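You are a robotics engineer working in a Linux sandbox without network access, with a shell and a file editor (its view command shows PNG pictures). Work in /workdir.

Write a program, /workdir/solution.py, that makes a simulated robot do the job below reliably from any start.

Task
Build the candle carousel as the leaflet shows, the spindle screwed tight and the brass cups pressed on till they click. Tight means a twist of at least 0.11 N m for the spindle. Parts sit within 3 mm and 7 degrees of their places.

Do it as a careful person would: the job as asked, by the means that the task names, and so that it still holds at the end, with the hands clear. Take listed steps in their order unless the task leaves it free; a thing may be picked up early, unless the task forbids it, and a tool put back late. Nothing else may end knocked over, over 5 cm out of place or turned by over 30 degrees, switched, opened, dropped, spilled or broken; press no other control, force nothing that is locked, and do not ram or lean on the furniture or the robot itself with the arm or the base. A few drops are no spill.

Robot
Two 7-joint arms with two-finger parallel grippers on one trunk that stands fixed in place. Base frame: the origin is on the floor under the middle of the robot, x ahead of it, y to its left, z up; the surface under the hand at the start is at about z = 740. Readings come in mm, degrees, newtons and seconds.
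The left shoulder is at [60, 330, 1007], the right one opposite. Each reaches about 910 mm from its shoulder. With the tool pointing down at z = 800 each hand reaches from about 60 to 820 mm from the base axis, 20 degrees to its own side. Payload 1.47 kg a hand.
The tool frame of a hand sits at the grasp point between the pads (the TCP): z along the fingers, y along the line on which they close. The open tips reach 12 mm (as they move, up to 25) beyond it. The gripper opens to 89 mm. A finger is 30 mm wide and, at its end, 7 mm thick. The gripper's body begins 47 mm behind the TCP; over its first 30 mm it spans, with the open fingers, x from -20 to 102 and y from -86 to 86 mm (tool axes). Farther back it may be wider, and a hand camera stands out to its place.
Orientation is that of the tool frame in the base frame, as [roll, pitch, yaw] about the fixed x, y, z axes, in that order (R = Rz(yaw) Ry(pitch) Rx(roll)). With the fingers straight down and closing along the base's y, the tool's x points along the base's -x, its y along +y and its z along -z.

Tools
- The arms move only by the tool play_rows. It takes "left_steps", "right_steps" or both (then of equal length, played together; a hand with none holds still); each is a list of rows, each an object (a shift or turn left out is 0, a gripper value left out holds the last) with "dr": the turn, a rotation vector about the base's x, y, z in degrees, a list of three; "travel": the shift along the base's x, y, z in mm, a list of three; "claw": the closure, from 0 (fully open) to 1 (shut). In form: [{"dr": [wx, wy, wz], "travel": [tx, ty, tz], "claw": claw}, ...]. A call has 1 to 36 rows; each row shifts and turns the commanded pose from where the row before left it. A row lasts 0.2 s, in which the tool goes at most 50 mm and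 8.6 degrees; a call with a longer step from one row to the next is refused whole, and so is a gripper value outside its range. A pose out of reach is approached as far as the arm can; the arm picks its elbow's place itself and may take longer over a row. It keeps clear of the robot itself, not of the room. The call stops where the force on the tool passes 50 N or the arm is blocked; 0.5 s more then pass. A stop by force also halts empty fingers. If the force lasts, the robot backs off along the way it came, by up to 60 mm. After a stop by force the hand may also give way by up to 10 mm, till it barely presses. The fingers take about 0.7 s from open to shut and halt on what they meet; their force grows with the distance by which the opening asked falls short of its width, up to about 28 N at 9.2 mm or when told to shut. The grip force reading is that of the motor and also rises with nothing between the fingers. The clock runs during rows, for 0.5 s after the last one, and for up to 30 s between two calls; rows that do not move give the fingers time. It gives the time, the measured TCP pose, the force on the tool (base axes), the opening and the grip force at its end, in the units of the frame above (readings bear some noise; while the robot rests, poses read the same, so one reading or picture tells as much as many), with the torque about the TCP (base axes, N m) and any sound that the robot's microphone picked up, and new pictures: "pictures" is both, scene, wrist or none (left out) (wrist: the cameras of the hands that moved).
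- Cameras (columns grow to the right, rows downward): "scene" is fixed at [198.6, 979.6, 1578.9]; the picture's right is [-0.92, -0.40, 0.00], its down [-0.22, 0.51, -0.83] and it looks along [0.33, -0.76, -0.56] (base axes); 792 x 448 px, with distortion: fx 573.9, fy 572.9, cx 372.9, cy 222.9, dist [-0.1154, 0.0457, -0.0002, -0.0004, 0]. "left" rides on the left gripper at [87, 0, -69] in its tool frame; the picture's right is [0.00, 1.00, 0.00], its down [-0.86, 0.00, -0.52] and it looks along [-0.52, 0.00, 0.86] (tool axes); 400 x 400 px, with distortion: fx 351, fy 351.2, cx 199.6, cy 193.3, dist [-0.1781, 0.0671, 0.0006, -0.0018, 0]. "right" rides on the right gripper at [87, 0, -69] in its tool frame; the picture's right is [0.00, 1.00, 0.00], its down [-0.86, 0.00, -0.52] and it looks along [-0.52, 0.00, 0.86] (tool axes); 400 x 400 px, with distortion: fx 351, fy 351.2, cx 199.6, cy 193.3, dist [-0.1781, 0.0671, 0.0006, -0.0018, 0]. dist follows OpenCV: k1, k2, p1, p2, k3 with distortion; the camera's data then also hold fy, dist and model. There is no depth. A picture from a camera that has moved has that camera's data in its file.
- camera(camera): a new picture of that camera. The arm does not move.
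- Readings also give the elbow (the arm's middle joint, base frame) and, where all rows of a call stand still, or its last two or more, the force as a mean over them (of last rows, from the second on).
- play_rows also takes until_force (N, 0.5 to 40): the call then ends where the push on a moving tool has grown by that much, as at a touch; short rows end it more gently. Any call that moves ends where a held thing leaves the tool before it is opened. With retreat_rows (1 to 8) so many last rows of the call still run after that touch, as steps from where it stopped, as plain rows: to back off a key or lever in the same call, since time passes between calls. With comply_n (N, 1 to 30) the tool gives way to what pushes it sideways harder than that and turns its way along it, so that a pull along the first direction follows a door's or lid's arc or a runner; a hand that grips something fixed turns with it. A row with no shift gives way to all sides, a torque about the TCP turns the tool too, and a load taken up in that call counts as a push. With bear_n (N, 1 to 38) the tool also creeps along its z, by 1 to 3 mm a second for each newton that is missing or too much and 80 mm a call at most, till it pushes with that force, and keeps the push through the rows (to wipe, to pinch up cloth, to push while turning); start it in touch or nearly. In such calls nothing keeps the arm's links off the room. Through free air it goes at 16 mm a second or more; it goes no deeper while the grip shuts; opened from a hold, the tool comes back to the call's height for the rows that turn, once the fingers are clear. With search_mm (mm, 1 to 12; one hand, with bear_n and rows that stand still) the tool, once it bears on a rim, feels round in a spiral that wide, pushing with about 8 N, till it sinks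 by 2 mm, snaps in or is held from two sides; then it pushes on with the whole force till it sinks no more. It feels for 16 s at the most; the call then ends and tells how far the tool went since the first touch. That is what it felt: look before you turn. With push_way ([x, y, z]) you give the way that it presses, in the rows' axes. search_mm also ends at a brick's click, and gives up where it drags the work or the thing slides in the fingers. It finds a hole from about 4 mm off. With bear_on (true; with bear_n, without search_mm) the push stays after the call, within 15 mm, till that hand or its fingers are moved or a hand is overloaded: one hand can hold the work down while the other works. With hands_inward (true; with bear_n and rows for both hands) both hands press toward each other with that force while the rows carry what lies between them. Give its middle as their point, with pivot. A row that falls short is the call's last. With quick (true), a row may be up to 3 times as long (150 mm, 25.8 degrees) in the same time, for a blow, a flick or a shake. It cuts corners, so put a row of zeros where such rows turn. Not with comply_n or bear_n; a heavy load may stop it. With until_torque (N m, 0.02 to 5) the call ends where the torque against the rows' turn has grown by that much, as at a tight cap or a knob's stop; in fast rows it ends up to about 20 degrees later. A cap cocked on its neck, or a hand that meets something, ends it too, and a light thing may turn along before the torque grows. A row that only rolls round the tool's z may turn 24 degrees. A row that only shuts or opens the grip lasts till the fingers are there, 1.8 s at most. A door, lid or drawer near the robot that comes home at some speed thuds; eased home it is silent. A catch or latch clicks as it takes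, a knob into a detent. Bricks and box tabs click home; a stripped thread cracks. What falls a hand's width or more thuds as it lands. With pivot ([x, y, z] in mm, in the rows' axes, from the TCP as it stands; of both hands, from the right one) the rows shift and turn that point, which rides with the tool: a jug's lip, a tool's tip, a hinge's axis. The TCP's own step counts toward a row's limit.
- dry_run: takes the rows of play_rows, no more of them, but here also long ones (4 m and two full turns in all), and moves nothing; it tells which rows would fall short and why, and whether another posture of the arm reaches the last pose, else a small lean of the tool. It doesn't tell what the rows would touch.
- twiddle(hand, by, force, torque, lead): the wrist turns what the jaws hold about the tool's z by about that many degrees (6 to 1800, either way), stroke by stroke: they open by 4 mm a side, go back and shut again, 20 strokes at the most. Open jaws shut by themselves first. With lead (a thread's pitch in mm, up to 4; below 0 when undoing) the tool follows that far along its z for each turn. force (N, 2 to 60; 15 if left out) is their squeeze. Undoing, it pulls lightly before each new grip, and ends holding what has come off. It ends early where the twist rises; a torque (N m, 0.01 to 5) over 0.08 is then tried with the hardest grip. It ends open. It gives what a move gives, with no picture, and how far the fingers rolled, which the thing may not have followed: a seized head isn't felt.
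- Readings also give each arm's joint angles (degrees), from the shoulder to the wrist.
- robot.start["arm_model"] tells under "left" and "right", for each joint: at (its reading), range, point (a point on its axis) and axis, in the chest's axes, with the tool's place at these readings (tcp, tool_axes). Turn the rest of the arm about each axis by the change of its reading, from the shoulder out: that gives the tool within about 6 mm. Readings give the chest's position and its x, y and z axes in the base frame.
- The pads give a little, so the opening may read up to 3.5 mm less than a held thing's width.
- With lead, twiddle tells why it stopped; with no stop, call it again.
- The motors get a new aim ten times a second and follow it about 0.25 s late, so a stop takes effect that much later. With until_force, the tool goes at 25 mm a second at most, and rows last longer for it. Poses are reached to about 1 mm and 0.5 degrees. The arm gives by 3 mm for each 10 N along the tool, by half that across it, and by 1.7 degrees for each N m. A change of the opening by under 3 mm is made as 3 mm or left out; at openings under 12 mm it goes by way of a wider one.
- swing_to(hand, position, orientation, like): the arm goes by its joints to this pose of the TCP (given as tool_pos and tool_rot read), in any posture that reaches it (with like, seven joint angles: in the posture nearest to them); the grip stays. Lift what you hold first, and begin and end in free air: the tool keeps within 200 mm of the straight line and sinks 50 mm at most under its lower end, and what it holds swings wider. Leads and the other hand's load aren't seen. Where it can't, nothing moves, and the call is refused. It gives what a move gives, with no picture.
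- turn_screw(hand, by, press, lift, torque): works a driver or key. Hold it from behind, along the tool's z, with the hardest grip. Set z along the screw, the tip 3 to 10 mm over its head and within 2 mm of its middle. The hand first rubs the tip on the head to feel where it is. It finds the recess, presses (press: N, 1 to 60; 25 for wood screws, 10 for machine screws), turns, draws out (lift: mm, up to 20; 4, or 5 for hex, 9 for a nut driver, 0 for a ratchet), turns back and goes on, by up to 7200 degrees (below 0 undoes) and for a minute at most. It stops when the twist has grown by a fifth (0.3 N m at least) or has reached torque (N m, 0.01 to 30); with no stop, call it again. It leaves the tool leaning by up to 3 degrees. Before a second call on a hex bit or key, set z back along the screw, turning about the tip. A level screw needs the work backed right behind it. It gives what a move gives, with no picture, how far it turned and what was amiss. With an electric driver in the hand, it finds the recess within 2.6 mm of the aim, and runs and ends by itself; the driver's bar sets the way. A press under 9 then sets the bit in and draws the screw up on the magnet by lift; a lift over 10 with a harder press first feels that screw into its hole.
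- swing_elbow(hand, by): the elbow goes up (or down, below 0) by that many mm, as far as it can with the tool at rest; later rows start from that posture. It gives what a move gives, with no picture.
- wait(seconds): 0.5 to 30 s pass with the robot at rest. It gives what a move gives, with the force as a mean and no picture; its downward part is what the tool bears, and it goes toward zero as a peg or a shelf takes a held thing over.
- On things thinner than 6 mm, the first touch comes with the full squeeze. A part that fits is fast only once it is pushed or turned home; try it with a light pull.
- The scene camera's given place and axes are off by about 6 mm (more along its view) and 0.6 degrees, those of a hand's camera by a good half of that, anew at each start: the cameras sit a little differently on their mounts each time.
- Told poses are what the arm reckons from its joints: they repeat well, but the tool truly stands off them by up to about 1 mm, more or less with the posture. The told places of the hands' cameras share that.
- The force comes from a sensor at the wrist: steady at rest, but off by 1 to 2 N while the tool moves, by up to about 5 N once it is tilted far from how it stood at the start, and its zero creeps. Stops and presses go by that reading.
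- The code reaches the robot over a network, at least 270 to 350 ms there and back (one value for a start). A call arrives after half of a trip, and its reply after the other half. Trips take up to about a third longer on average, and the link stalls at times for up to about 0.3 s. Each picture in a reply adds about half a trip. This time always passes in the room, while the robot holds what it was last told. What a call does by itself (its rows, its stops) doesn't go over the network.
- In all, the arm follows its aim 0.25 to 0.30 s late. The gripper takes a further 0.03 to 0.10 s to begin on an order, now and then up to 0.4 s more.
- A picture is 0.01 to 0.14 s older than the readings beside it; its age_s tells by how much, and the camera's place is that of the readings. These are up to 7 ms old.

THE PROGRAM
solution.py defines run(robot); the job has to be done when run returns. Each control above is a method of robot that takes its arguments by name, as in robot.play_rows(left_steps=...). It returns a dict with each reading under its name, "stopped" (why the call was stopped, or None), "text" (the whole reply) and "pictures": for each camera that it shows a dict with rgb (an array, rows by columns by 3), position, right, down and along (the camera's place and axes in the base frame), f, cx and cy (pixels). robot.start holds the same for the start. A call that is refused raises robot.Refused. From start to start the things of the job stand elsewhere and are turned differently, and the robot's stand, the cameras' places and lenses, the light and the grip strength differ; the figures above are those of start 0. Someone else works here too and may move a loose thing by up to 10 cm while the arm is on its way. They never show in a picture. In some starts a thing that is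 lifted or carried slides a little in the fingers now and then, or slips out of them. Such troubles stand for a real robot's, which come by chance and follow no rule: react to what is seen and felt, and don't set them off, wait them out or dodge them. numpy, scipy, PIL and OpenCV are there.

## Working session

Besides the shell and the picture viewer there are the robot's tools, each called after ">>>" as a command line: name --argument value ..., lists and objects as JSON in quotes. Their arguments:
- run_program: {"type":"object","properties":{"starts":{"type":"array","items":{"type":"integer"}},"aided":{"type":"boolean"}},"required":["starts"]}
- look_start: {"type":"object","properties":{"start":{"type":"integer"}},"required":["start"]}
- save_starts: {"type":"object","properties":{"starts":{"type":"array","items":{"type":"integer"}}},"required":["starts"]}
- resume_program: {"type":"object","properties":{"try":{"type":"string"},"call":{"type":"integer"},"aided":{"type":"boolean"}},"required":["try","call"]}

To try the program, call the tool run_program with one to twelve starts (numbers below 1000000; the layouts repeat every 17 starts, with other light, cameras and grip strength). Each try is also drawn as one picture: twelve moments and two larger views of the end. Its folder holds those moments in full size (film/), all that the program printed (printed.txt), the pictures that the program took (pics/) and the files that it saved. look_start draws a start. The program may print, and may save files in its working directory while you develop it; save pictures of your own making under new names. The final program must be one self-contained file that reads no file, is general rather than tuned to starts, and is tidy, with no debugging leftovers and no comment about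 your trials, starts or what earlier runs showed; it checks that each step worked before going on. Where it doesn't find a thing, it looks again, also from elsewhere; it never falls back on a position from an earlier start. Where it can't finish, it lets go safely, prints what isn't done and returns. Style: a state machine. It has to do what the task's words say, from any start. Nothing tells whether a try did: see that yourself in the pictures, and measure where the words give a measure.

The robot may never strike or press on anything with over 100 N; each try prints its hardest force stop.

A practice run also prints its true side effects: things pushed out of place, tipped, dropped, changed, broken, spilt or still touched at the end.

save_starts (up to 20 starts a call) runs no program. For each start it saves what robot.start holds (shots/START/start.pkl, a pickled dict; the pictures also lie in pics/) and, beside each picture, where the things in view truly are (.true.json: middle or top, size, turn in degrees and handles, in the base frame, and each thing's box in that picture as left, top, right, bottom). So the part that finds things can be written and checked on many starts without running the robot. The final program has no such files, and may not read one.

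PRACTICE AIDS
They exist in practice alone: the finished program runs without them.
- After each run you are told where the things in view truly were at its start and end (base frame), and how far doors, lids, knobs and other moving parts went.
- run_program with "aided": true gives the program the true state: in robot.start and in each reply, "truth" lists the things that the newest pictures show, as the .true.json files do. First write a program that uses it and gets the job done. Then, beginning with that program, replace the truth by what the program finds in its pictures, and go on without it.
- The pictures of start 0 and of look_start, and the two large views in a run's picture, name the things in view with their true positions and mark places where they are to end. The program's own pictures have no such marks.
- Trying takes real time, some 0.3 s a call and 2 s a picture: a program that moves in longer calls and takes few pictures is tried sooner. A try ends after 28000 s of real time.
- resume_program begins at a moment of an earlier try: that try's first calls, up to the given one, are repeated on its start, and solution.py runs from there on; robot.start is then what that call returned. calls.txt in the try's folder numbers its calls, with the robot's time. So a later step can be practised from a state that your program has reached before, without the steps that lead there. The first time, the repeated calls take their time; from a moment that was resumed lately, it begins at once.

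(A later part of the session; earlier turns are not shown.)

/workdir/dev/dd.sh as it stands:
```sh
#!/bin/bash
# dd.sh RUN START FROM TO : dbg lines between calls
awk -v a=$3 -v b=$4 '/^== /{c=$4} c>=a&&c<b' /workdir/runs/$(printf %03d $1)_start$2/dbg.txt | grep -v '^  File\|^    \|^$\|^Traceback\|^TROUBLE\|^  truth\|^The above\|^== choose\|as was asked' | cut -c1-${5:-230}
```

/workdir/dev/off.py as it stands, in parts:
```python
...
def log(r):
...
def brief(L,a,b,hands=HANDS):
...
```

```bash
cd /workdir/dev; ./dd.sh 27 112 66 135 170 | grep -v "File\|^   *\^\|refit cup\|refit candle\|refit vane\|search hub\|^    [a-z]" | head -60; python3 - <<'EOF'
import sys; sys.path.insert(0,'/workdir/dev')
from off import *
L=log((27,112)); brief(L,78,125)
EOF
```

```text
== inspect call 70 t 179 real 334 cpu 55 base
== locate call 75 t 187 real 343 cpu 56 spindle
  refit spindle [530.8 260.4 754.3] 0.98 264 0.93 5447.0
== pick call 81 t 200 real 358 cpu 57 spindle
pick left 0 23.2 [3.79 21.8 4.97 124.3 1.30 35.8 -60.0] [-0.04 -0.04 -1.00]
  before 0.96 446 0.95 (1.62 5.05)
  in [-0.45 0.41 1.30] [-0.10 -0.30 0.00]
  shut 13.6 14 28.1 [0.30 -0.20 -0.10]
  slide [0.00 0.00 0.00]
== bring call 91 t 226 real 408 cpu 67 spindle
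== hand_over call 91 t 226 real 408 cpu 67 spindle
meeting 43.9 [429.6 270.5 893.4] [-0.13 -0.54 -0.83] [-0.27 0.83 -0.49] [-5.09 -3.11 -2.70 135.9 34.3 65.5 76.0] [46.4 28.8 -9.28 101.2 81.0 59.5 116.0]
  held spindle 0.90 241 0.70 [-0.65 -0.14 -0.40] (0.78 0.26)
  held spindle 0.85 320 0.55 [2.95 -0.38 -2.34] (3.78 0.09)
  in [0.60 0.05 -0.03] [-0.50 -0.70 0.30]
  shut 25.6 26 27.8 [-0.20 -0.80 0.20]
== bring call 108 t 260 real 438 cpu 70 spindle
bring 5.82 [67.7 2.74 -25.3 122.8 1.57 55.0 142.0] [-0.01 -0.00 -1.00]
<run_path>.Trouble: the spindle has slipped out of the fingers
== recover call 111 t 268 real 447 cpu 71 spindle
== inspect call 113 t 271 real 450 cpu 71 spindle
== locate call 119 t 282 real 459 cpu 73 spindle
   swing dq 7.08 [55.8 6.00 0.60 106.7 -8.30 71.1 -60.8] [49.2 6.40 7.68 106.2 -9.11 71.7 -60.0]
  refit spindle [400.9 -13.9 815.0] 0.03 6 -0.60 3557.9
  search spindle [405.4 19.6 755.0] 115 ([408.1 79.0 766.0] 0.95 191 0.89)
== locate call 123 t 291 real 475 cpu 80 spindle
  refit spindle [408.1 79.0 766.0] 0.97 254 0.86 5705.6
== pick call 127 t 302 real 484 cpu 82 spindle
pick right 27 31.5 [52.5 24.0 -6.31 122.8 63.2 27.5 -100.0] [-0.06 0.48 -0.87]
  before 0.98 471 0.98 (2.06 2.83)
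  in [-0.21 -0.17 0.44] [0.00 -0.80 0.20]
  shut 13.6 14 28.0 [0.10 -0.70 0.20]
  slide [0.00 0.00 0.00]
78 play_ l 1x{'claw': 0.0} | t197 [462, 320, 920] F [0.2, -0.1, -0.5] o 88.8 [-2, -14, 1, 142, 9, 46, 133] 
79 camera left
80 swing l like [-3, 15, -1, 106, 8, 65, 52] | t200 [575, 339, 919] F [0.0, -0.5, -0.6] o 88.8 [-3, 15, -1, 106, 8, 65, 52] 
81 camera left
82 play_ l 1x{'claw': 0.7} | t212 [575, 339, 919] F [0.1, -0.6, -0.7] o 25.6 [-3, 15, -1, 106, 8, 65, 52] 
83 swing l like [3, 12, 5, 121, 2, 49, -60] | t215 [536, 252, 855] F [0.5, -0.3, -0.7] o 25.6 [3, 12, 6, 121, 2, 48, -60] 
84 play_ l 2x{'travel': [0.0, 0.1, -15.1], 'dr': [0.0, 0.0, -0.0]} | t217 [536, 253, 825] F [-0.1, 0.0, -0.1] o 25.6 [3, 15, 6, 123, 2, 44, -60] 
85 camera left
86 play_ l 1x{'travel': [0.0, 0.5, -19.8], 'dr': [0.0, -0.1, -0.0]} | t219 [536, 253, 805] F [-0.1, -0.1, -0.6] o 25.6 [3, 18, 6, 124, 1, 41, -60] 
87 play_ l 1x{'travel': [0.2, 0.0, 0.6], 'dr': [-0.0, 0.0, -0.1]} | t220 [537, 254, 807] F [-0.1, 0.2, -0.5] o 25.6 [3, 17, 6, 123, 1, 41, -60] 
88 play_ l 1x{'travel': [-1.0, -0.3, -1.1], 'dr': [-0.0, 0.0, -0.1]} | t221 [536, 253, 805] F [-0.1, -0.5, -0.4] o 25.6 [3, 17, 6, 124, 1, 41, -61] 
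89 play_ l 7x{'travel': [-0.2, -0.2, -5.0], 'dr': [-0.0, 0.0, 0.1]} | t223 [534, 252, 769] F [-0.1, -0.3, 0.0] o 25.6 [3, 22, 6, 124, 1, 36, -60] 
90 play_ l 1x{'claw': 1.0} | t224 [534, 252, 770] F [0.3, -0.2, -0.1] o 13.6 [3, 22, 6, 124, 1, 36, -60] 
91 play_ l 5x{'travel': [0.0, 0.0, 5.0], 'dr': [0.0, 0.0, 0.0]} | t226 [534, 252, 794] F [0.2, -0.1, -0.8] o 13.6 [3, 18, 6, 124, 1, 39, -60] 
92 play_ l 3x{'travel': [-0.2, -0.2, 20.0], 'dr': [0.0, 0.0, -0.0]} | t229 [533, 251, 855] F [0.0, -0.5, -1.0] o 13.6 [2, 12, 6, 122, 2, 48, -60] 
93 swing l like [-5, -3, -3, 136, 34, 66, 76] | t233 [429, 271, 893] F [-0.5, -1.3, -1.3] o 13.6 [-4, -3, -4, 136, 34, 66, 76] 
94 camera left
95 swing r like [27, -9, 13, 117, 0, 71, -33] | t236 [395, -51, 1024] F [-0.1, 0.2, -0.2] o 88.3 [25, -8, 15, 116, 0, 72, -33] 
96 swing r like [41, 7, 17, 118, 15, 23, -104] | t239 [373, 196, 1000] F [-0.2, -0.4, -0.2] o 88.3 [41, 7, 18, 118, 16, 23, -104] 
97 camera right
98 play_ r 1x{'claw': 0.6} | t241 [372, 196, 1000] F [-0.3, -0.4, 0.1] o 38.4 [41, 7, 18, 118, 15, 22, -104] 
99 swing r like [42, 2, 5, 113, 33, 43, -21] | t244 [402, 137, 1035] F [0.0, -0.4, 0.3] o 38.4 [37, 2, 11, 113, 32, 43, -21] 
100 swing r like [44, 19, -13, 102, 73, 66, 124] | t248 [466, 144, 1012] F [-0.3, -0.6, 0.1] o 38.4 [42, 19, -10, 102, 73, 66, 124] 
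101 play_ r 3x{'travel': [-0.0, 0.1, -20.1], 'dr': [0.1, 0.0, 0.0]} | t250 [466, 144, 951] F [-0.7, -0.8, 0.2] o 38.4 [41, 24, -9, 104, 77, 64, 117] 
102 camera right
103 play_ r 1x{'travel': [-6.1, 20.1, -8.7], 'dr': [-0.2, -0.3, 0.0]} | t252 [459, 164, 943] F [-0.5, -0.8, 0.2] o 38.4 [42, 26, -8, 103, 78, 61, 117] 
104 play_ r 1x{'travel': [0.1, -0.5, -0.4], 'dr': [0.2, 0.5, -0.1]} | t253 [460, 164, 943] F [-0.4, -0.5, 0.1] o 38.4 [42, 26, -8, 103, 78, 62, 117] 
105 play_ r 8x{'travel': [-1.2, 3.6, -2.2], 'dr': [-0.0, -0.0, -0.0]} | t255 [450, 193, 925] F [-0.5, -0.7, 0.3] o 38.4 [44, 29, -6, 101, 80, 58, 116] 
106 play_ r 1x{'claw': 1.0} | t257 [450, 192, 925] F [-0.2, -0.8, 0.2] o 25.6 [44, 29, -6, 101, 80, 58, 116] 
107 play_ l 1x{'claw': 0.7} | t258 [430, 271, 894] F [-0.4, -0.6, -0.9] o 26.4 [-4, -3, -4, 136, 34, 66, 76] 
108 play_ l 5x{'travel': [1.5, 5.9, 9.1], 'dr': [0.0, 0.0, 0.0]} | t260 [437, 300, 939] F [-0.7, -1.3, -1.3] o 26.4 [-6, -5, -6, 130, 30, 74, 78] 
109 swing l like [-20, -38, 0, 132, 0, 86, 0] | t263 [327, 427, 1077] F [0.1, -0.2, -0.6] o 26.4 [-20, -38, 0, 132, 0, 86, 0] 
110 swing r like [56, 6, -12, 111, 44, 61, 128] | t265 [355, 127, 1004] F [-0.2, -0.6, -0.6] o 25.6 [52, 6, -8, 111, 44, 60, 128] 
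111 swing r like [68, -1, -25, 117, 0, 64, 143] | t268 [401, -14, 971] F [-0.1, -0.1, -0.1] o 6.1 [52, -1, -9, 117, 0, 64, 144] stopped (right hand): the held thing left the tool
112 play_ r 1x{'claw': 0.6} | t269 [401, -14, 971] F [-0.2, -0.2, 0.1] o 38.1 [52, -1, -9, 117, 0, 64, 144] 
113 play_ r 5x{'travel': [0.1, 0.0, 11.0], 'dr': [0.0, 0.0, 0.0]} | t271 [401, -15, 1027] F [0.0, 0.0, -0.2] o 38.1 [51, -2, -8, 110, 0, 73, 144] 
114 swing r like [45, -15, -14, 142, 4, 46, 128] | t274 [392, -114, 916] F [-0.1, -0.5, -0.1] o 38.1 [45, -15, -15, 142, 4, 46, 128] 
115 play_ r 1x{'claw': 0.0} | t275 [392, -114, 916] F [-0.2, -0.4, -0.1] o 88.8 [45, -15, -15, 142, 4, 46, 128] 
116 camera right
117 swing r like [53, -12, -24, 133, 6, 48, 90] | t278 [444, -97, 962] F [-0.2, -0.2, -0.2] o 88.8 [48, -11, -20, 133, 7, 48, 89] 
118 swing r like [60, 16, -9, 105, -5, 65, -46] | t282 [392, 63, 917] F [0.0, 0.1, 0.0] o 88.8 [55, 16, -3, 105, -6, 66, -45] 
119 camera right
120 swing r like [49, 6, 8, 106, -9, 72, -60] | t286 [355, 61, 984] F [-0.4, -0.1, -0.4] o 88.8 [56, 6, 1, 107, -8, 71, -61] 
121 camera right
122 swing r like [34, 12, -3, 99, 8, 75, 48] | t291 [486, -48, 984] F [-0.3, 0.1, -0.1] o 88.8 [33, 12, -3, 99, 8, 75, 48] 
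123 camera right
124 swing r like [44, 33, -4, 77, 8, 77, 38] | t298 [498, 79, 930] F [-0.3, 0.0, -0.7] o 88.8 [44, 33, -5, 76, 8, 78, 38] 
125 camera right
```

```bash
cd /workdir/dev; ls; wc -l m*.py; ls /workdir/runs | tail -30
```

```text
X.npy
bak7
build.sh
cov_candle.txt
cov_cup.txt
cov_hub.txt
cov_spindle.txt
cov_vane.txt
cov_vane2.txt
cover.py
dd.sh
dims.py
e.py
e1.py
e2.py
e3.py
e4.py
e5.py
e6.py
ed.py
ev.py
f1.pkl
f1.py
f2.pkl
f2.py
f3.py
final_try.py
last.py
lib.py
lib0.py
lib_old.py
lint.py
m0_head.py
m1a_solid.py
m1b_parts.py
m2_view.py
m2b_fit.py
m3_arm.py
m4_cell.py
m5_plan.py
m5b_eyes.py
m6_job.py
off.py
reg.txt
regress.py
sm.py
sol_020.py
sol_021.py
swings.pkl
t1.py
t10.py
t11.py
t12.py
t13.py
t14.py
t15.py
t16.py
t17.py
t2.py
t3.py
t4.py
t5.py
t6.py
t7.py
t8.py
t9.py
tools.py
why.py
x_base.py
x_dev.py
x_drop.py
x_drop2.py
x_kin.py
x_plan.py
x_short.py
   104 m0_head.py
    65 m1a_solid.py
   276 m1b_parts.py
   159 m2_view.py
   305 m2b_fit.py
   259 m3_arm.py
   228 m4_cell.py
   314 m5_plan.py
   321 m5b_eyes.py
   567 m6_job.py
  2598 total
024_start57
024_start58
024_start59
024_start60
024_start61
025_start100
025_start101
025_start102
025_start103
025_start104
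025_start105
025_start106
025_start107
025_start108
025_start109
025_start110
025_start111
026_start103
027_start112
027_start113
027_start114
027_start115
027_start116
027_start117
027_start118
027_start119
027_start120
027_start121
027_start122
027_start123
```

```bash
cd /workdir/dev; cat m6_job.py
```

```text
# ---------------------------------------------------------------- the job, as a state machine

HOVER, THREAD, ROOT_GAP = 14.0, 6.0, 8.0
OVER_ROOTS = Grasp(pose(EZ * (ROOT_TOP + ROOT_GAP + tip_reach(36)), OVERTURNED), 36, 0, False, 0)
PATIENCE, MOST_STATES = 70, 700


class Job:
    """Each state is a method that does its part, checks it, and returns the next state.

    orient -> survey -> calibrate -> choose, and from there, always back to choose:
      for each part: locate -> pick (or tug) -> bring (by way of hand_over or put_down) -> aim -> mount
      for the spindle: screw_in -> tighten -> inspect
      for the finished rotor: level -> inspect
      for a part in doubt: check_seat; for a missing one: search_carousel -> survey
    Whatever goes wrong in a state leads to recover. The run ends when all is built and inspected, or when
    PATIENCE states have passed with no part mounted.
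    """

    def __init__(self, robot):
        self.cell = Cell(robot)
        self.eyes = Eyes(self.cell)
        self.thing = self.seat = None
        self.views, self.spots, self.setbacks, self.doubtful = [], [], [], []
        self.surveys = self.effort = self.to_turn = self.tries_to_level = 0
        self.base_placed = self.tight = self.inspected = False

    def run(self, state):
        for _ in range(MOST_STATES):
            if not state or self.effort > PATIENCE:
                break
            dbg_state(self, state)
            self.effort += 1
            try:
                state = state()
            except Exception as trouble:
                dbg("TROUBLE", __import__("traceback").format_exc(-2))
                print(f"{state.__name__}: {trouble}")
                state = self.recover
        self.finish()

    @property
    def base(self):
        return self.cell.all_of(BASE)[0]

    def mounted(self, kind):
        return [thing for thing in self.cell.all_of(kind) if thing.host]

    def open_seats(self):
        """The kind of part and the seats (host, offset) of the leaflet's first unfinished step."""
        hubs = self.mounted(HUB)
        steps = [(SPINDLE, [(self.base, pose(EZ * BASE_TOP))]),
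                 (CUP, [(self.base, pose(stud)) for stud in STUDS]),
                 (CANDLE, [(cup, pose(EZ * CUP_FLOOR)) for cup in self.mounted(CUP)]),
                 (HUB, [(spindle, pose(EZ * HUB_SEAT)) for spindle in self.mounted(SPINDLE)]),
                 (VANE, [(hub, slot) for hub in hubs for slot in SLOTS[0::2]]),
                 (VANE, [(hub, slot) for hub in hubs for slot in SLOTS[1::2]])]
        for kind, seats in steps:
            seats = [seat for seat in seats if not self.taken(kind, *seat)]
            if seats:
                return kind, seats
        return None, []

    def taken(self, kind, host, offset):
        return any(t.host is host and norm(t.offset[:3, 3] - offset[:3, 3]) < 12 for t in self.mounted(kind))

    def base_spots(self):
        """Places for the base as (cost, pose): in reach of both hands, with room round it, above all to the vanes."""
        base, cell = self.base, self.cell
        grid = np.r_[np.mgrid[370:600:15, -150:240:15, TABLE:TABLE + 1].reshape(3, -1).T, [base.pose[:3, 3]]]
        costs = sum(0.004 * np.maximum(0, norm(grid[:, :2] - origin[:2]) - 560) ** 2 for origin in SHOULDER.values())
        costs += 6 * (norm(grid - base.pose[:3, 3]) > 1) + 0.002 * np.maximum(0, 400 - grid[:, 0]) ** 2
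        others = [(t.cloud, 230 if t.kind is VANE else 140) for t in cell.things if t is not base]
        for cloud, wanted in others + [(cell.room.cloud, 120)]:
            gap = cKDTree(cloud[:, :2]).query(grid[:, :2])[0]
            costs += 0.002 * np.maximum(0, wanted - gap) ** 2 + 1000 * (gap < 97)
        return [(costs[k], pose(grid[k], base.pose[:3, :3])) for k in np.argsort(costs)[:6]]

    def planner(self):
        if self.thing.kind is BASE:
            return Planner(self.cell, self.thing, self.spots)
        return Planner(self.cell, self.thing, [(0, host.pose @ offset) for host, offset in self.open_seats()[1]])

    # ---- getting to know the workplace

    def orient(self):
        """Find the racks in the first pictures, or else in pictures from elsewhere."""
        cell = self.cell
        views = [cell.view_of(name, picture) for name, picture in cell.reading["pictures"].items()]
        elsewhere = [200, 320, 60]
        while not self.eyes.find_room(views):
            if not elsewhere:
                raise Trouble("the racks are not to be seen")
            spot = [640, elsewhere.pop(0), TABLE]
            views += self.eyes.look_at("left", spot, (430,), (56, 48), lambda sight: abs(heading(sight)))
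        return self.survey

    def survey(self):
        """Look the whole table over with empty hands, and find the parts."""
        cell = self.cell
        if any(thing.hand for thing in cell.things):
            return self.put_down
        self.views = self.eyes.survey((0, 40, -40)[self.surveys % 3])
        self.surveys += 1
        if not cell.things:
            cell.things = [Thing(CANDLE, cell.room.pose @ pose(hole)) for hole in Room.HOLES]
        self.eyes.take_stock(self.views, np.array([600, 0]), 900)
        if not cell.all_of(BASE):
            raise Trouble("the base is not to be seen")
        cell.floor = TABLE + 55
        return self.calibrate if cell.doubt > 1 else self.choose

    def calibrate(self):
        """Find the cameras' true places, and read the survey's pictures again with them."""
        cell = self.cell
        self.eyes.calibrate(self.base)
        for view in self.views:
            view.place(cell.mounts[view.name])
            view.doubt = 1.5
        racks = Body(Room.RACKS, cell.room.pose, LEVEL)
        fit([racks], self.views, cell.shapes()[:-1])
        dbg("room", racks.pose[:3, 3], heading(racks.pose[:, 0]), racks.support, racks.count)
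        if racks.good(0.5, 60):
            cell.room = Room(racks.pose)
        self.eyes.take_stock(self.views, np.array([600, 0]), 900)
        return self.choose

    # ---- fetching a part

    def choose(self):
        """Decide what is next: room round the base, parts in doubt, then the leaflet's first unfinished step."""
        cell = self.cell
        if any(thing.hand for thing in cell.things):
            return self.bring
        if not self.base_placed:
            self.spots, self.thing = self.base_spots(), self.base
            dbg("base spots", [(c, T[:2, 3]) for c, T in self.spots[:3]])
            if norm(self.spots[0][1][:3, 3] - self.base.pose[:3, 3]) > 1:
                return self.locate
            self.base_placed = True
        if self.doubtful:
            self.thing = self.doubtful.pop(0)
            return self.check_seat if self.thing.host else self.choose
        if self.mounted(SPINDLE) and not self.tight:
            return self.screw_in if self.to_turn > 0 else self.tighten
        kind = self.open_seats()[0]
        if not kind and self.tries_to_level:
            return self.level
        if not kind:
            return None if self.inspected else self.inspect
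        loose = [thing for thing in cell.all_of(kind) if thing.loose]
        if not loose:
            return self.search_carousel
        self.thing = min(loose, key=lambda thing: norm(thing.spot - self.base.spot) + 300 * len(self.failed_on(thing)))
        return self.locate

    def failed_on(self, thing):
        return [grasp for spot, grasp in self.setbacks if norm(spot - thing.spot) < 25]

    def locate(self):
        """Look closely at the part, which may have been moved since it was last seen."""
        kind, spot = self.thing.kind, self.thing.spot
        ranges = (230, 280) if kind.reach < 80 else (290, 250)
        self.views = self.eyes.look_round(marks_of(self.thing), ranges, [self.thing])
        seen = [thing for thing in self.eyes.take_stock(self.views, spot, 150) if thing.kind is kind]
        if not seen:
            self.cell.things = [thing for thing in self.cell.things if thing is not self.thing or kind is BASE]
            return self.search_carousel if norm((spot - self.base.spot)[:2]) < 200 else self.survey
        self.thing = min(seen, key=lambda thing: norm(thing.spot - spot))
        return self.pick if norm(self.thing.spot - spot) < 40 else self.locate

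    def search_carousel(self):
        """Look whether a part that is missing has fallen onto the carousel."""
        cell, kind = self.cell, self.open_seats()[0]
        if not kind or len(cell.all_of(kind)) >= KIT[kind]:
            return self.survey
        self.views = self.look_over(STEEP, 3)
        if not self.eyes.track_base(self.base, self.views):
            return self.survey
        self.thing = self.eyes.discover_aloft(kind, self.base, self.views)
        return self.pick if self.thing else self.survey

    def pick(self):
        """Go to the part, see that it is still there, take it and lift it."""
        cell, thing = self.cell, self.thing
        stance = self.planner().pick(self.failed_on(thing))
        self.setbacks.append((thing.spot, stance and stance.grasp))
        if not stance or len(self.failed_on(thing)) % 4 == 0:
            return self.tug
        hand, grasp, self.inspected = stance.hand, stance.grasp, False
        dbg("pick", hand, thing.kind.grasps.index(grasp), stance.cost, stance.q, stance.tool[:3, 2])
        cell.park(OTHER[hand])
        cell.set_opening(hand, grasp.opening)
        cell.go(hand, stance.back)
        view = cell.look(hand)
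        evidence = [Evidence(view, cell.shapes([thing]))]
        body = self.eyes.refit(thing, self.views + [view], evidence, view)
        dbg("  before", body.support, body.count, body.match, apart(body.pose, thing.pose))
        part = like(thing.kind, body.pose, stance.part)
        moved = norm(put(part, thing.kind.anchor) - thing.spot) > 5 or apart(part, stance.part)[1] > 15
        if moved or not body.good() or body.match < 0.4:
            return self.locate
        cell.close_on(hand, grasp, part @ grasp.tool)
        thing.rest, thing.hand, thing.grasp, self.seat = part[:3, :3], hand, grasp, self.seat_under(thing)
        square = np.allclose(grasp.in_hand @ grasp.tool, np.eye(4))
        thing.in_hand = inv(cell.tool(hand)) @ part if square else grasp.in_hand
        if self.seat:
            return self.mount
        dbg("  slide", stance.slide)
        if stance.slide.any():
            cell.move(hand, shifted(cell.tool(hand), stance.slide + EZ * 2), 4)
        cell.move(hand, shifted(cell.tool(hand), EZ * 25), 5)
        return self.bring

    def tug(self):
        """With no proper grasp to be had, pinch the part anyhow and pull it to a better place."""
        cell, thing = self.cell, self.thing
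        stance = self.planner().tug()
        if not stance:
            raise Trouble(f"there is no getting at a {thing.kind.name} as it lies")
        hand = stance.hand
        dbg("tug", hand, stance.cost, stance.grasp.width, stance.slide, stance.tool[:3, 3], stance.tool[:3, 2], stance.q)
        cell.park(OTHER[hand])
        cell.set_opening(hand, stance.grasp.opening)
        cell.go(hand, stance.back)
        cell.reach_in(hand, stance.grasp, stance.tool)
        dbg("  pinched", cell.opening(hand), cell.force(hand))
        cell.glide(hand, shifted(cell.tool(hand), EZ * 3))
        cell.glide(hand, shifted(cell.tool(hand), stance.slide), 5, until_force=8)
        dbg("  tugged", cell.tool(hand)[:3, 3] - stance.tool[:3, 3], cell.opening(hand), cell.force(hand))
        if cell.opening(hand) > 0.6:
            thing.pose = shifted(thing.pose, (cell.tool(hand) - stance.tool)[:3, 3] * [1, 1, 0])
        else:
            cell.unrest += 1
        cell.disengage(hand)
        return self.choose

    def seat_under(self, thing):
        """The open seat that a part has entered part of the way, if any."""
        kind, seats = self.open_seats()
        for host, offset in seats if thing.kind is kind else ():
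            seat = host.pose @ offset
            foot = put(inv(seat) @ thing.pose, kind.foot) - kind.foot
            twist = apart(like(kind, thing.pose, seat), seat)[1]
            if norm(foot[:2]) < 4 and abs(foot[2]) < kind.depth - 2 and twist < 10:
                return host, offset
        return None

    def hand_over(self):
        """Pass the part to the other hand, which takes it in a way that lets it be mounted."""
        cell, thing, giver = self.cell, self.thing, self.thing.hand
        meeting = self.planner().meeting()
        if not meeting:
            return self.put_down
        taker, grasp = OTHER[giver], meeting.onward.grasp
        dbg("meeting", meeting.cost, meeting.tool[:3, 3], meeting.tool[:3, 2], meeting.onward.tool[:3, 2], meeting.q, meeting.onward.q)
        cell.park(taker)
        cell.go(giver, meeting.q)
        planned = meeting.onward.tool @ grasp.in_hand
        views = [cell.look(giver)]
        views += self.eyes.look_at(taker, marks_of(thing), (240, 290), STEEP + (20, 5),
                                   lambda sight: 0.01 * (angle(sight, meeting.onward.tool[:3, 2]) - 70) ** 2, [thing])
        self.eyes.measure_held(thing, views, views[0])
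        tool = like(thing.kind, thing.pose, planned) @ grasp.tool
        back = follow(taker, meeting.onward.back, drawn_back(tool))
        if back is None or not self.hands_fit(giver, grasp, tool):
            return self.hand_over
        cell.set_opening(taker, grasp.opening)
        cell.go(taker, back, False)
        views.append(cell.look(taker))
        body = self.eyes.held_body(thing, views, views[-1])
        part = like(thing.kind, body.pose, planned)
        if not self.hands_fit(giver, grasp, part @ grasp.tool):
            return self.hand_over
        cell.close_on(taker, grasp, part @ grasp.tool)
        thing.hand, thing.grasp, thing.in_hand = taker, grasp, inv(cell.tool(taker)) @ part
        cell.disengage(giver)
        return self.bring

    def hands_fit(self, giver, grasp, tool):
        return box_gap(grasp.boxes, put(inv(tool) @ self.cell.tool(giver), box_points(self.thing.grasp.boxes))) > 4

    def put_down(self):
        """Lay the held part on a free spot: upright if it can stand, or else as it lay before."""
        thing = self.thing
        stance = self.planner().resting(thing.hand, thing.grasp, thing.in_hand, [thing.rest, *thing.kind.rests[::25]])
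        if not stance:
            raise Trouble(f"no place to lay the {thing.kind.name} down")
        self.set_down(stance)
        return self.locate

    def set_down(self, stance):
        cell, hand = self.cell, self.thing.hand
        above = follow(hand, stance.q, shifted(stance.tool, EZ * HOVER))
        cell.go(hand, stance.q if above is None else above)
        cell.glide(hand, shifted(stance.tool, EZ * -3), 2, until_force=4)
        dbg("  lowered", cell.tool(hand)[2, 3] - stance.tool[2, 3], cell.force(hand))
        self.thing.hand = None
        cell.disengage(hand)

    # ---- mounting it

    def bring(self):
        """Carry the part over its seat, or the base to its place."""
        cell, thing, hand, grasp = self.cell, self.thing, self.thing.hand, self.thing.grasp
        planner = self.planner()
        stance = grasp.fitting and planner.placing(hand, grasp, thing.in_hand, planner.goals, cell.joints(hand))
        if not stance:
            return self.hand_over
        dbg("bring", stance.cost, stance.q, stance.tool[:3, 2])
        if thing.kind is BASE:
            self.set_down(stance)
            self.base_placed = True
            return self.inspect
        height = thing.kind.depth + HOVER + 22 * (thing.kind is VANE)
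        above = follow(hand, stance.q, shifted(stance.tool, EZ * height))
        if above is None:
            return self.hand_over
        cell.park(OTHER[hand])
        cell.go(hand, above)
        self.seat = min(self.open_seats()[1], key=lambda seat: norm((seat[0].pose @ seat[1] - stance.part)[:3, 3]))
        return self.aim

    def goal_tool(self, height=0.0):
        """The tool's pose with the held part at a height over its seat."""
        host, offset = self.seat
        return like(self.thing.kind, host.pose @ offset @ pose(EZ * height), self.thing.pose) @ inv(self.thing.in_hand)

    def aim(self):
        """Bring the part's foot square over its seat, by the hand's own camera and the other's from the side."""
        cell, thing, hand, host = self.cell, self.thing, self.thing.hand, self.seat[0]
        foot = put(host.pose @ self.seat[1], thing.kind.foot) + EZ * thing.kind.depth
        marks = foot + np.outer((26, 18, 8, 0, -4), EZ)
        own = cell.tool(hand)[:3, :3] @ LENS[:3, 2]
        side = self.eyes.look_at(OTHER[hand], marks, (230, 280), SHALLOW,
                                 lambda sight: 25 * (unit(sight[:2]) @ unit(own[:2])) ** 2, [thing, host])
        if not side:
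            raise Trouble(f"the {OTHER[hand]} camera gets no view of the seat")
        for leeway in (1, 1, 1.3, 1.7, 2.5):
            views = [cell.look(hand)] + (side or [cell.look(OTHER[hand])])
            side = []
            if not self.eyes.measure_held(thing, views, views[0], host):
                raise Trouble(f"the {host.kind.name} doesn't show below the {thing.kind.name}")
            hover = self.goal_tool(thing.kind.depth + HOVER)
            miss = put(hover @ thing.in_hand, thing.kind.foot) - put(thing.pose, thing.kind.foot)
            twist = apart(hover, cell.tool(hand))[1]
            dbg("  aim", miss, twist)
            if norm(miss[:2]) > 15 or twist > 12:
                return self.bring
            cell.move(hand, hover, 4, 0.3)
            dbg("  moved", (cell.tool(hand) - hover)[:3, 3])
            if norm(miss) < 1.5 * leeway and twist < max(1.5, 80 / thing.kind.reach) * leeway:
                cell.move(hand, self.goal_tool(thing.kind.depth + 5), 4, 0.3)
                return self.mount
        raise Trouble(f"the {thing.kind.name} doesn't come to rest over its seat")

    def height(self):
        """How far the held part is above its seat."""
        return (self.cell.tool(self.thing.hand) - self.goal_tool())[2, 3]

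    def mount(self):
        """Lower the part till it touches, bring it home in the way of its kind, let go and look at it."""
        cell, thing, hand, kind = self.cell, self.thing, self.thing.hand, self.thing.kind
        zero, cell.sounds = cell.force(hand), []
        cell.glide(hand, self.goal_tool(-6), 2, until_force=4)
        dbg("  touch", bool(cell.reading["stopped"]), self.height(), cell.force(hand), zero)
        clearance = {SPINDLE: THREAD + 2.5, CUP: 4.0}.get(kind, 3.5)
        if self.height() > max(clearance, kind.depth - 6):
            cell.play(hand, [{}] * 2, bear_n=6, search_mm=4, push_way=[0, 0, -1])
            dbg("  search", self.height(), cell.force(hand), cell.reading["text"][:400])
        if kind is SPINDLE:
            home = self.height() < clearance
            if home:
                self.catch_thread()
        elif kind is CUP:
            home = self.push(zero, (10, 16, 22, 28, 34, 39, 43, 46, 48, 48) if self.height() < clearance else ())
        else:
            self.push(zero, (5, 8) if self.height() > 0.5 else ())
            home = self.height() < clearance
        if not home:
            cell.move(hand, self.goal_tool(kind.depth + HOVER), 4)
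            raise Trouble(f"the {kind.name} doesn't go home")
        thing.hand, (thing.host, thing.offset) = None, self.seat
        self.effort, cell.unrest, self.setbacks, self.doubtful, self.tries_to_level = 0, 0, [], [thing], 3
        cell.disengage(hand)
        views = [cell.look(h) for h in HANDS]
        dbg("  truth", [(t["name"], t["centre"], t["tilt"]) for t in cell.reading.get("truth", []) if norm(np.array(t["centre"])[:2] - self.base.spot[:2]) < 130])
        if kind is not VANE:
            self.eyes.track_base(self.base, views)
        if kind is CUP or self.eyes.sits(thing, views):
            self.doubtful = []
        return self.choose

    def push(self, zero, forces):
        """Press the part down harder and harder till it clicks, and ease off again. Tells whether it clicked."""
        cell, hand = self.cell, self.thing.hand
        clicked = False
        for force in forces:
            cell.press(hand, force, zero)
            dbg("  press", force, self.height(), cell.force(hand) - zero, np.array(cell.reading[hand + "_ft_torque"]))
            clicked = any("snap" in sound or "click" in sound for sound in cell.sounds)
            if clicked:
                break
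        for _ in range(4):
            if cell.press(hand, 0, zero) < 4:
                break
        return clicked

    def catch_thread(self):
        """Turn the spindle back as far as the wrist goes, then forward, pressing lightly."""
        cell, hand = self.cell, self.thing.hand
        pivot = (self.thing.pose - cell.tool(hand))[:3, 3].tolist()
        back = round((cell.joints(hand)[6] * MIRROR[hand][6] + 120) / 8)
        for rows in ([{"dr": [0, 0, 8]}] * back, [{"dr": [0, 0, -8]}] * 31):
            cell.play(hand, rows, bear_n=4, pivot=pivot)
            dbg("  thread", cell.reading["stopped"], self.height(), cell.force(hand), cell.joints(hand))
        self.to_turn = 360 * THREAD

    # ---- screwing the spindle down

    def stand_over(self, thing, grasp, T):
        """Bring the handier hand over a mounted part at a pose, ready for a grasp. Returns the stance."""
        cell, planner = self.cell, Planner(self.cell, thing, [(0, T)])
        stances = [planner.placing(hand, grasp, grasp.in_hand, planner.goals, MIDWAY) for hand in HANDS]
        if not any(stances):
            raise Trouble(f"no hand gets at the {thing.kind.name}")
        stance = min(filter(None, stances), key=lambda stance: stance.cost)
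        cell.park(OTHER[stance.hand])
        cell.set_opening(stance.hand, grasp.opening)
        cell.go(stance.hand, stance.back)
        return stance

    def grip_collar(self):
        """Take the spindle's collar from above; returns the hand and its pose."""
        cell, grasp, before = self.cell, next(g for g in SPINDLE.grasps if g.fitting), self.base.pose[:3, 3]
        stance = self.stand_over(self.mounted(SPINDLE)[0], grasp, shifted(self.base.pose, EZ * (BASE_TOP + 2)))
        view = cell.look(stance.hand)
        if not self.eyes.track_base(self.base, [view], view) or norm(self.base.pose[:3, 3] - before) > 20:
            raise Trouble("the base is not where it was")
        tool = shifted(stance.tool, self.base.pose[:3, 3] - before)
        dbg("  collar", stance.hand, stance.q, tool[:3, 3] - stance.tool[:3, 3])
        cell.close_on(stance.hand, grasp, tool)
        return stance.hand, tool

    def screw_in(self):
        """Run the spindle down its thread, stroke by stroke."""
        cell = self.cell
        hand, tool = self.grip_collar()
        while self.to_turn > 30:
            reply = cell.call("twiddle", hand=hand, by=min(self.to_turn, 720), force=15, lead=1.0)
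            self.to_turn -= max(90, reply["fingers rolled"])
            dbg("  twiddle", self.to_turn, reply["stopped"], cell.tool(hand)[:3, 3] - tool[:3, 3])
            axes = cell.tool(hand)[:3, :3]
            cell.move(hand, pose(tool[:3, 3], align(axes[:, 2], -EZ) @ axes), 5, 0.5)
        self.to_turn = 0
        cell.disengage(hand)
        return self.tighten

    def tighten(self):
        """Turn on in small steps, bearing down so that the base holds, till the wrist reads enough twist."""
        cell = self.cell
        hand, _ = self.grip_collar()
        zero, twists = cell.reading[hand + "_ft_torque"][2], []
        while not self.tight and len(twists) < 24:
            cell.play(hand, [{"dr": [0, 0, -1.2]}] * 4, bear_n=13 + min(len(twists) // 2, 6))
            twists.append(cell.reading[hand + "_ft_torque"][2] - zero)
            self.tight = len(twists) > 1 and min(twists[-2:]) > 0.165
        dbg("  twists", zero, twists)
        self.to_turn = 0 if self.tight else 500
        cell.disengage(hand)
        return self.inspect

    # ---- checking the work, and getting out of trouble

    def look_over(self, elevations, count=2):
        """Pictures of the whole carousel from several sides."""
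        parts = [thing for thing in self.cell.things if thing.host]
        marks = np.concatenate([marks_of(thing)[::3] for thing in parts] + [marks_of(self.base)])
        ranges = (380, 430) if self.mounted(HUB) else (290, 340)
        return self.eyes.look_round(marks, ranges, parts + [self.base], elevations, count)

    def level(self):
        """Rest each finger tip on the roots of two vanes, which sets the rotor square on its pin."""
        cell, hub = self.cell, self.mounted(HUB)[0]
        self.tries_to_level, self.inspected = self.tries_to_level - 1, False
        square = turned(hub.pose, align(hub.pose[:3, 2], EZ), put(hub.pose, EZ * HUB.depth))
        stance = self.stand_over(hub, OVER_ROOTS, square)
        hand = stance.hand
        if not self.eyes.spin_hub(hub, [cell.look(hand)]):
            raise Trouble("the rotor doesn't show below the hand")
        spin = wrap(heading(hub.pose[:, 0]) - heading(stance.tool[:, 0]), 60)
        hover = turned(stance.tool, rot_z(spin), stance.tool[:3, 3])
        cell.move(hand, hover, 12, 0.3, until_force=8)
        touched = cell.glide(hand, shifted(hover, -EZ * (ROOT_GAP + 4)), 0.7, until_force=3)
        sunk = (hover - cell.tool(hand))[2, 3]
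        dbg("  level", hand, spin, (cell.tool(hand) - hover)[:3, 3], cell.force(hand), bool(touched))
        cell.glide(hand, hover, 1)
        cell.move(hand, drawn_back(hover), 12)
        if not touched or sunk < ROOT_GAP - 3:
            raise Trouble("the finger tips don't come to rest on the rotor")
        self.eyes.reseat(hub, like(HUB, square, hub.pose))
        self.tries_to_level = 0
        return self.inspect

    def inspect(self):
        """Look the carousel over; parts that don't clearly sit in their places get a closer look."""
        parts = [thing for thing in self.cell.things if thing.host]
        views = self.look_over(SIDEWAYS if self.mounted(HUB) else STEEP)
        if not self.eyes.track_base(self.base, views):
            return self.survey
        fast = [CUP] + [SPINDLE] * self.tight
        self.doubtful = [thing for thing in parts if thing.kind not in fast and not self.eyes.sits(thing, views)]
        self.inspected = True
        return self.choose

    def check_seat(self):
        """Look closely at a part in doubt; set it anew if it sits askew, and fetch it again if it is gone."""
        thing = self.thing
        self.views = self.eyes.look_round(marks_of(thing), (230, 280), [thing], SIDEWAYS)
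        if self.eyes.sits(thing, self.views):
            return self.choose
        body, off, twist = self.eyes.seated_body(thing, self.views, LOOSE)
        if body.good(0.7, 30) and body.match > 0.5 and (off > 3.5 or twist > 7) and thing.kind is not SPINDLE:
            if not any(other.host is thing for other in self.cell.things):
                print(f"a {thing.kind.name} sits {off:.0f} mm and {twist:.0f} degrees off: it is set anew")
                thing.host, thing.pose = None, body.pose
                return self.pick
        elif body.match < 0.1 and body.in_sight > 100:
            print(f"a {thing.kind.name} is missing from its place")
            for other in [other for other in self.cell.things if other.host is thing] + [thing]:
                other.lose()
            return self.locate
        return self.choose

    def recover(self):
        """After a trouble: hold on to what is held, free the empty hands, and look at how things stand."""
        cell = self.cell
        cell.unrest += 1
        for hand in HANDS:
            if cell.load(hand):
                cell.set_opening(hand, 0)
            else:
                cell.disengage(hand)
        if not cell.room:
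            return self.orient
        return self.inspect if cell.all_of(BASE) and cell.doubt <= 1 else self.survey

    def finish(self):
        """Empty and clear the hands, and say what isn't done."""
        cell = self.cell
        for hand in HANDS:
            with contextlib.suppress(Trouble):
                if cell.load(hand):
                    self.put_down()
            with contextlib.suppress(Trouble):
                cell.disengage(hand)
        for hand in HANDS:
            with contextlib.suppress(Trouble):
                cell.go(hand, ASIDE[hand])
        undone = [f"{count - len(self.mounted(kind))} {kind.name}(s) not mounted" for kind, count in KIT.items()
                  if kind is not BASE and len(self.mounted(kind)) < count] + ["spindle not tight"] * (not self.tight)
        print("Not done: " + ", ".join(undone) if undone else "The carousel is built.")


def run(robot):
    job = Job(robot)
    job.run(job.orient)
```

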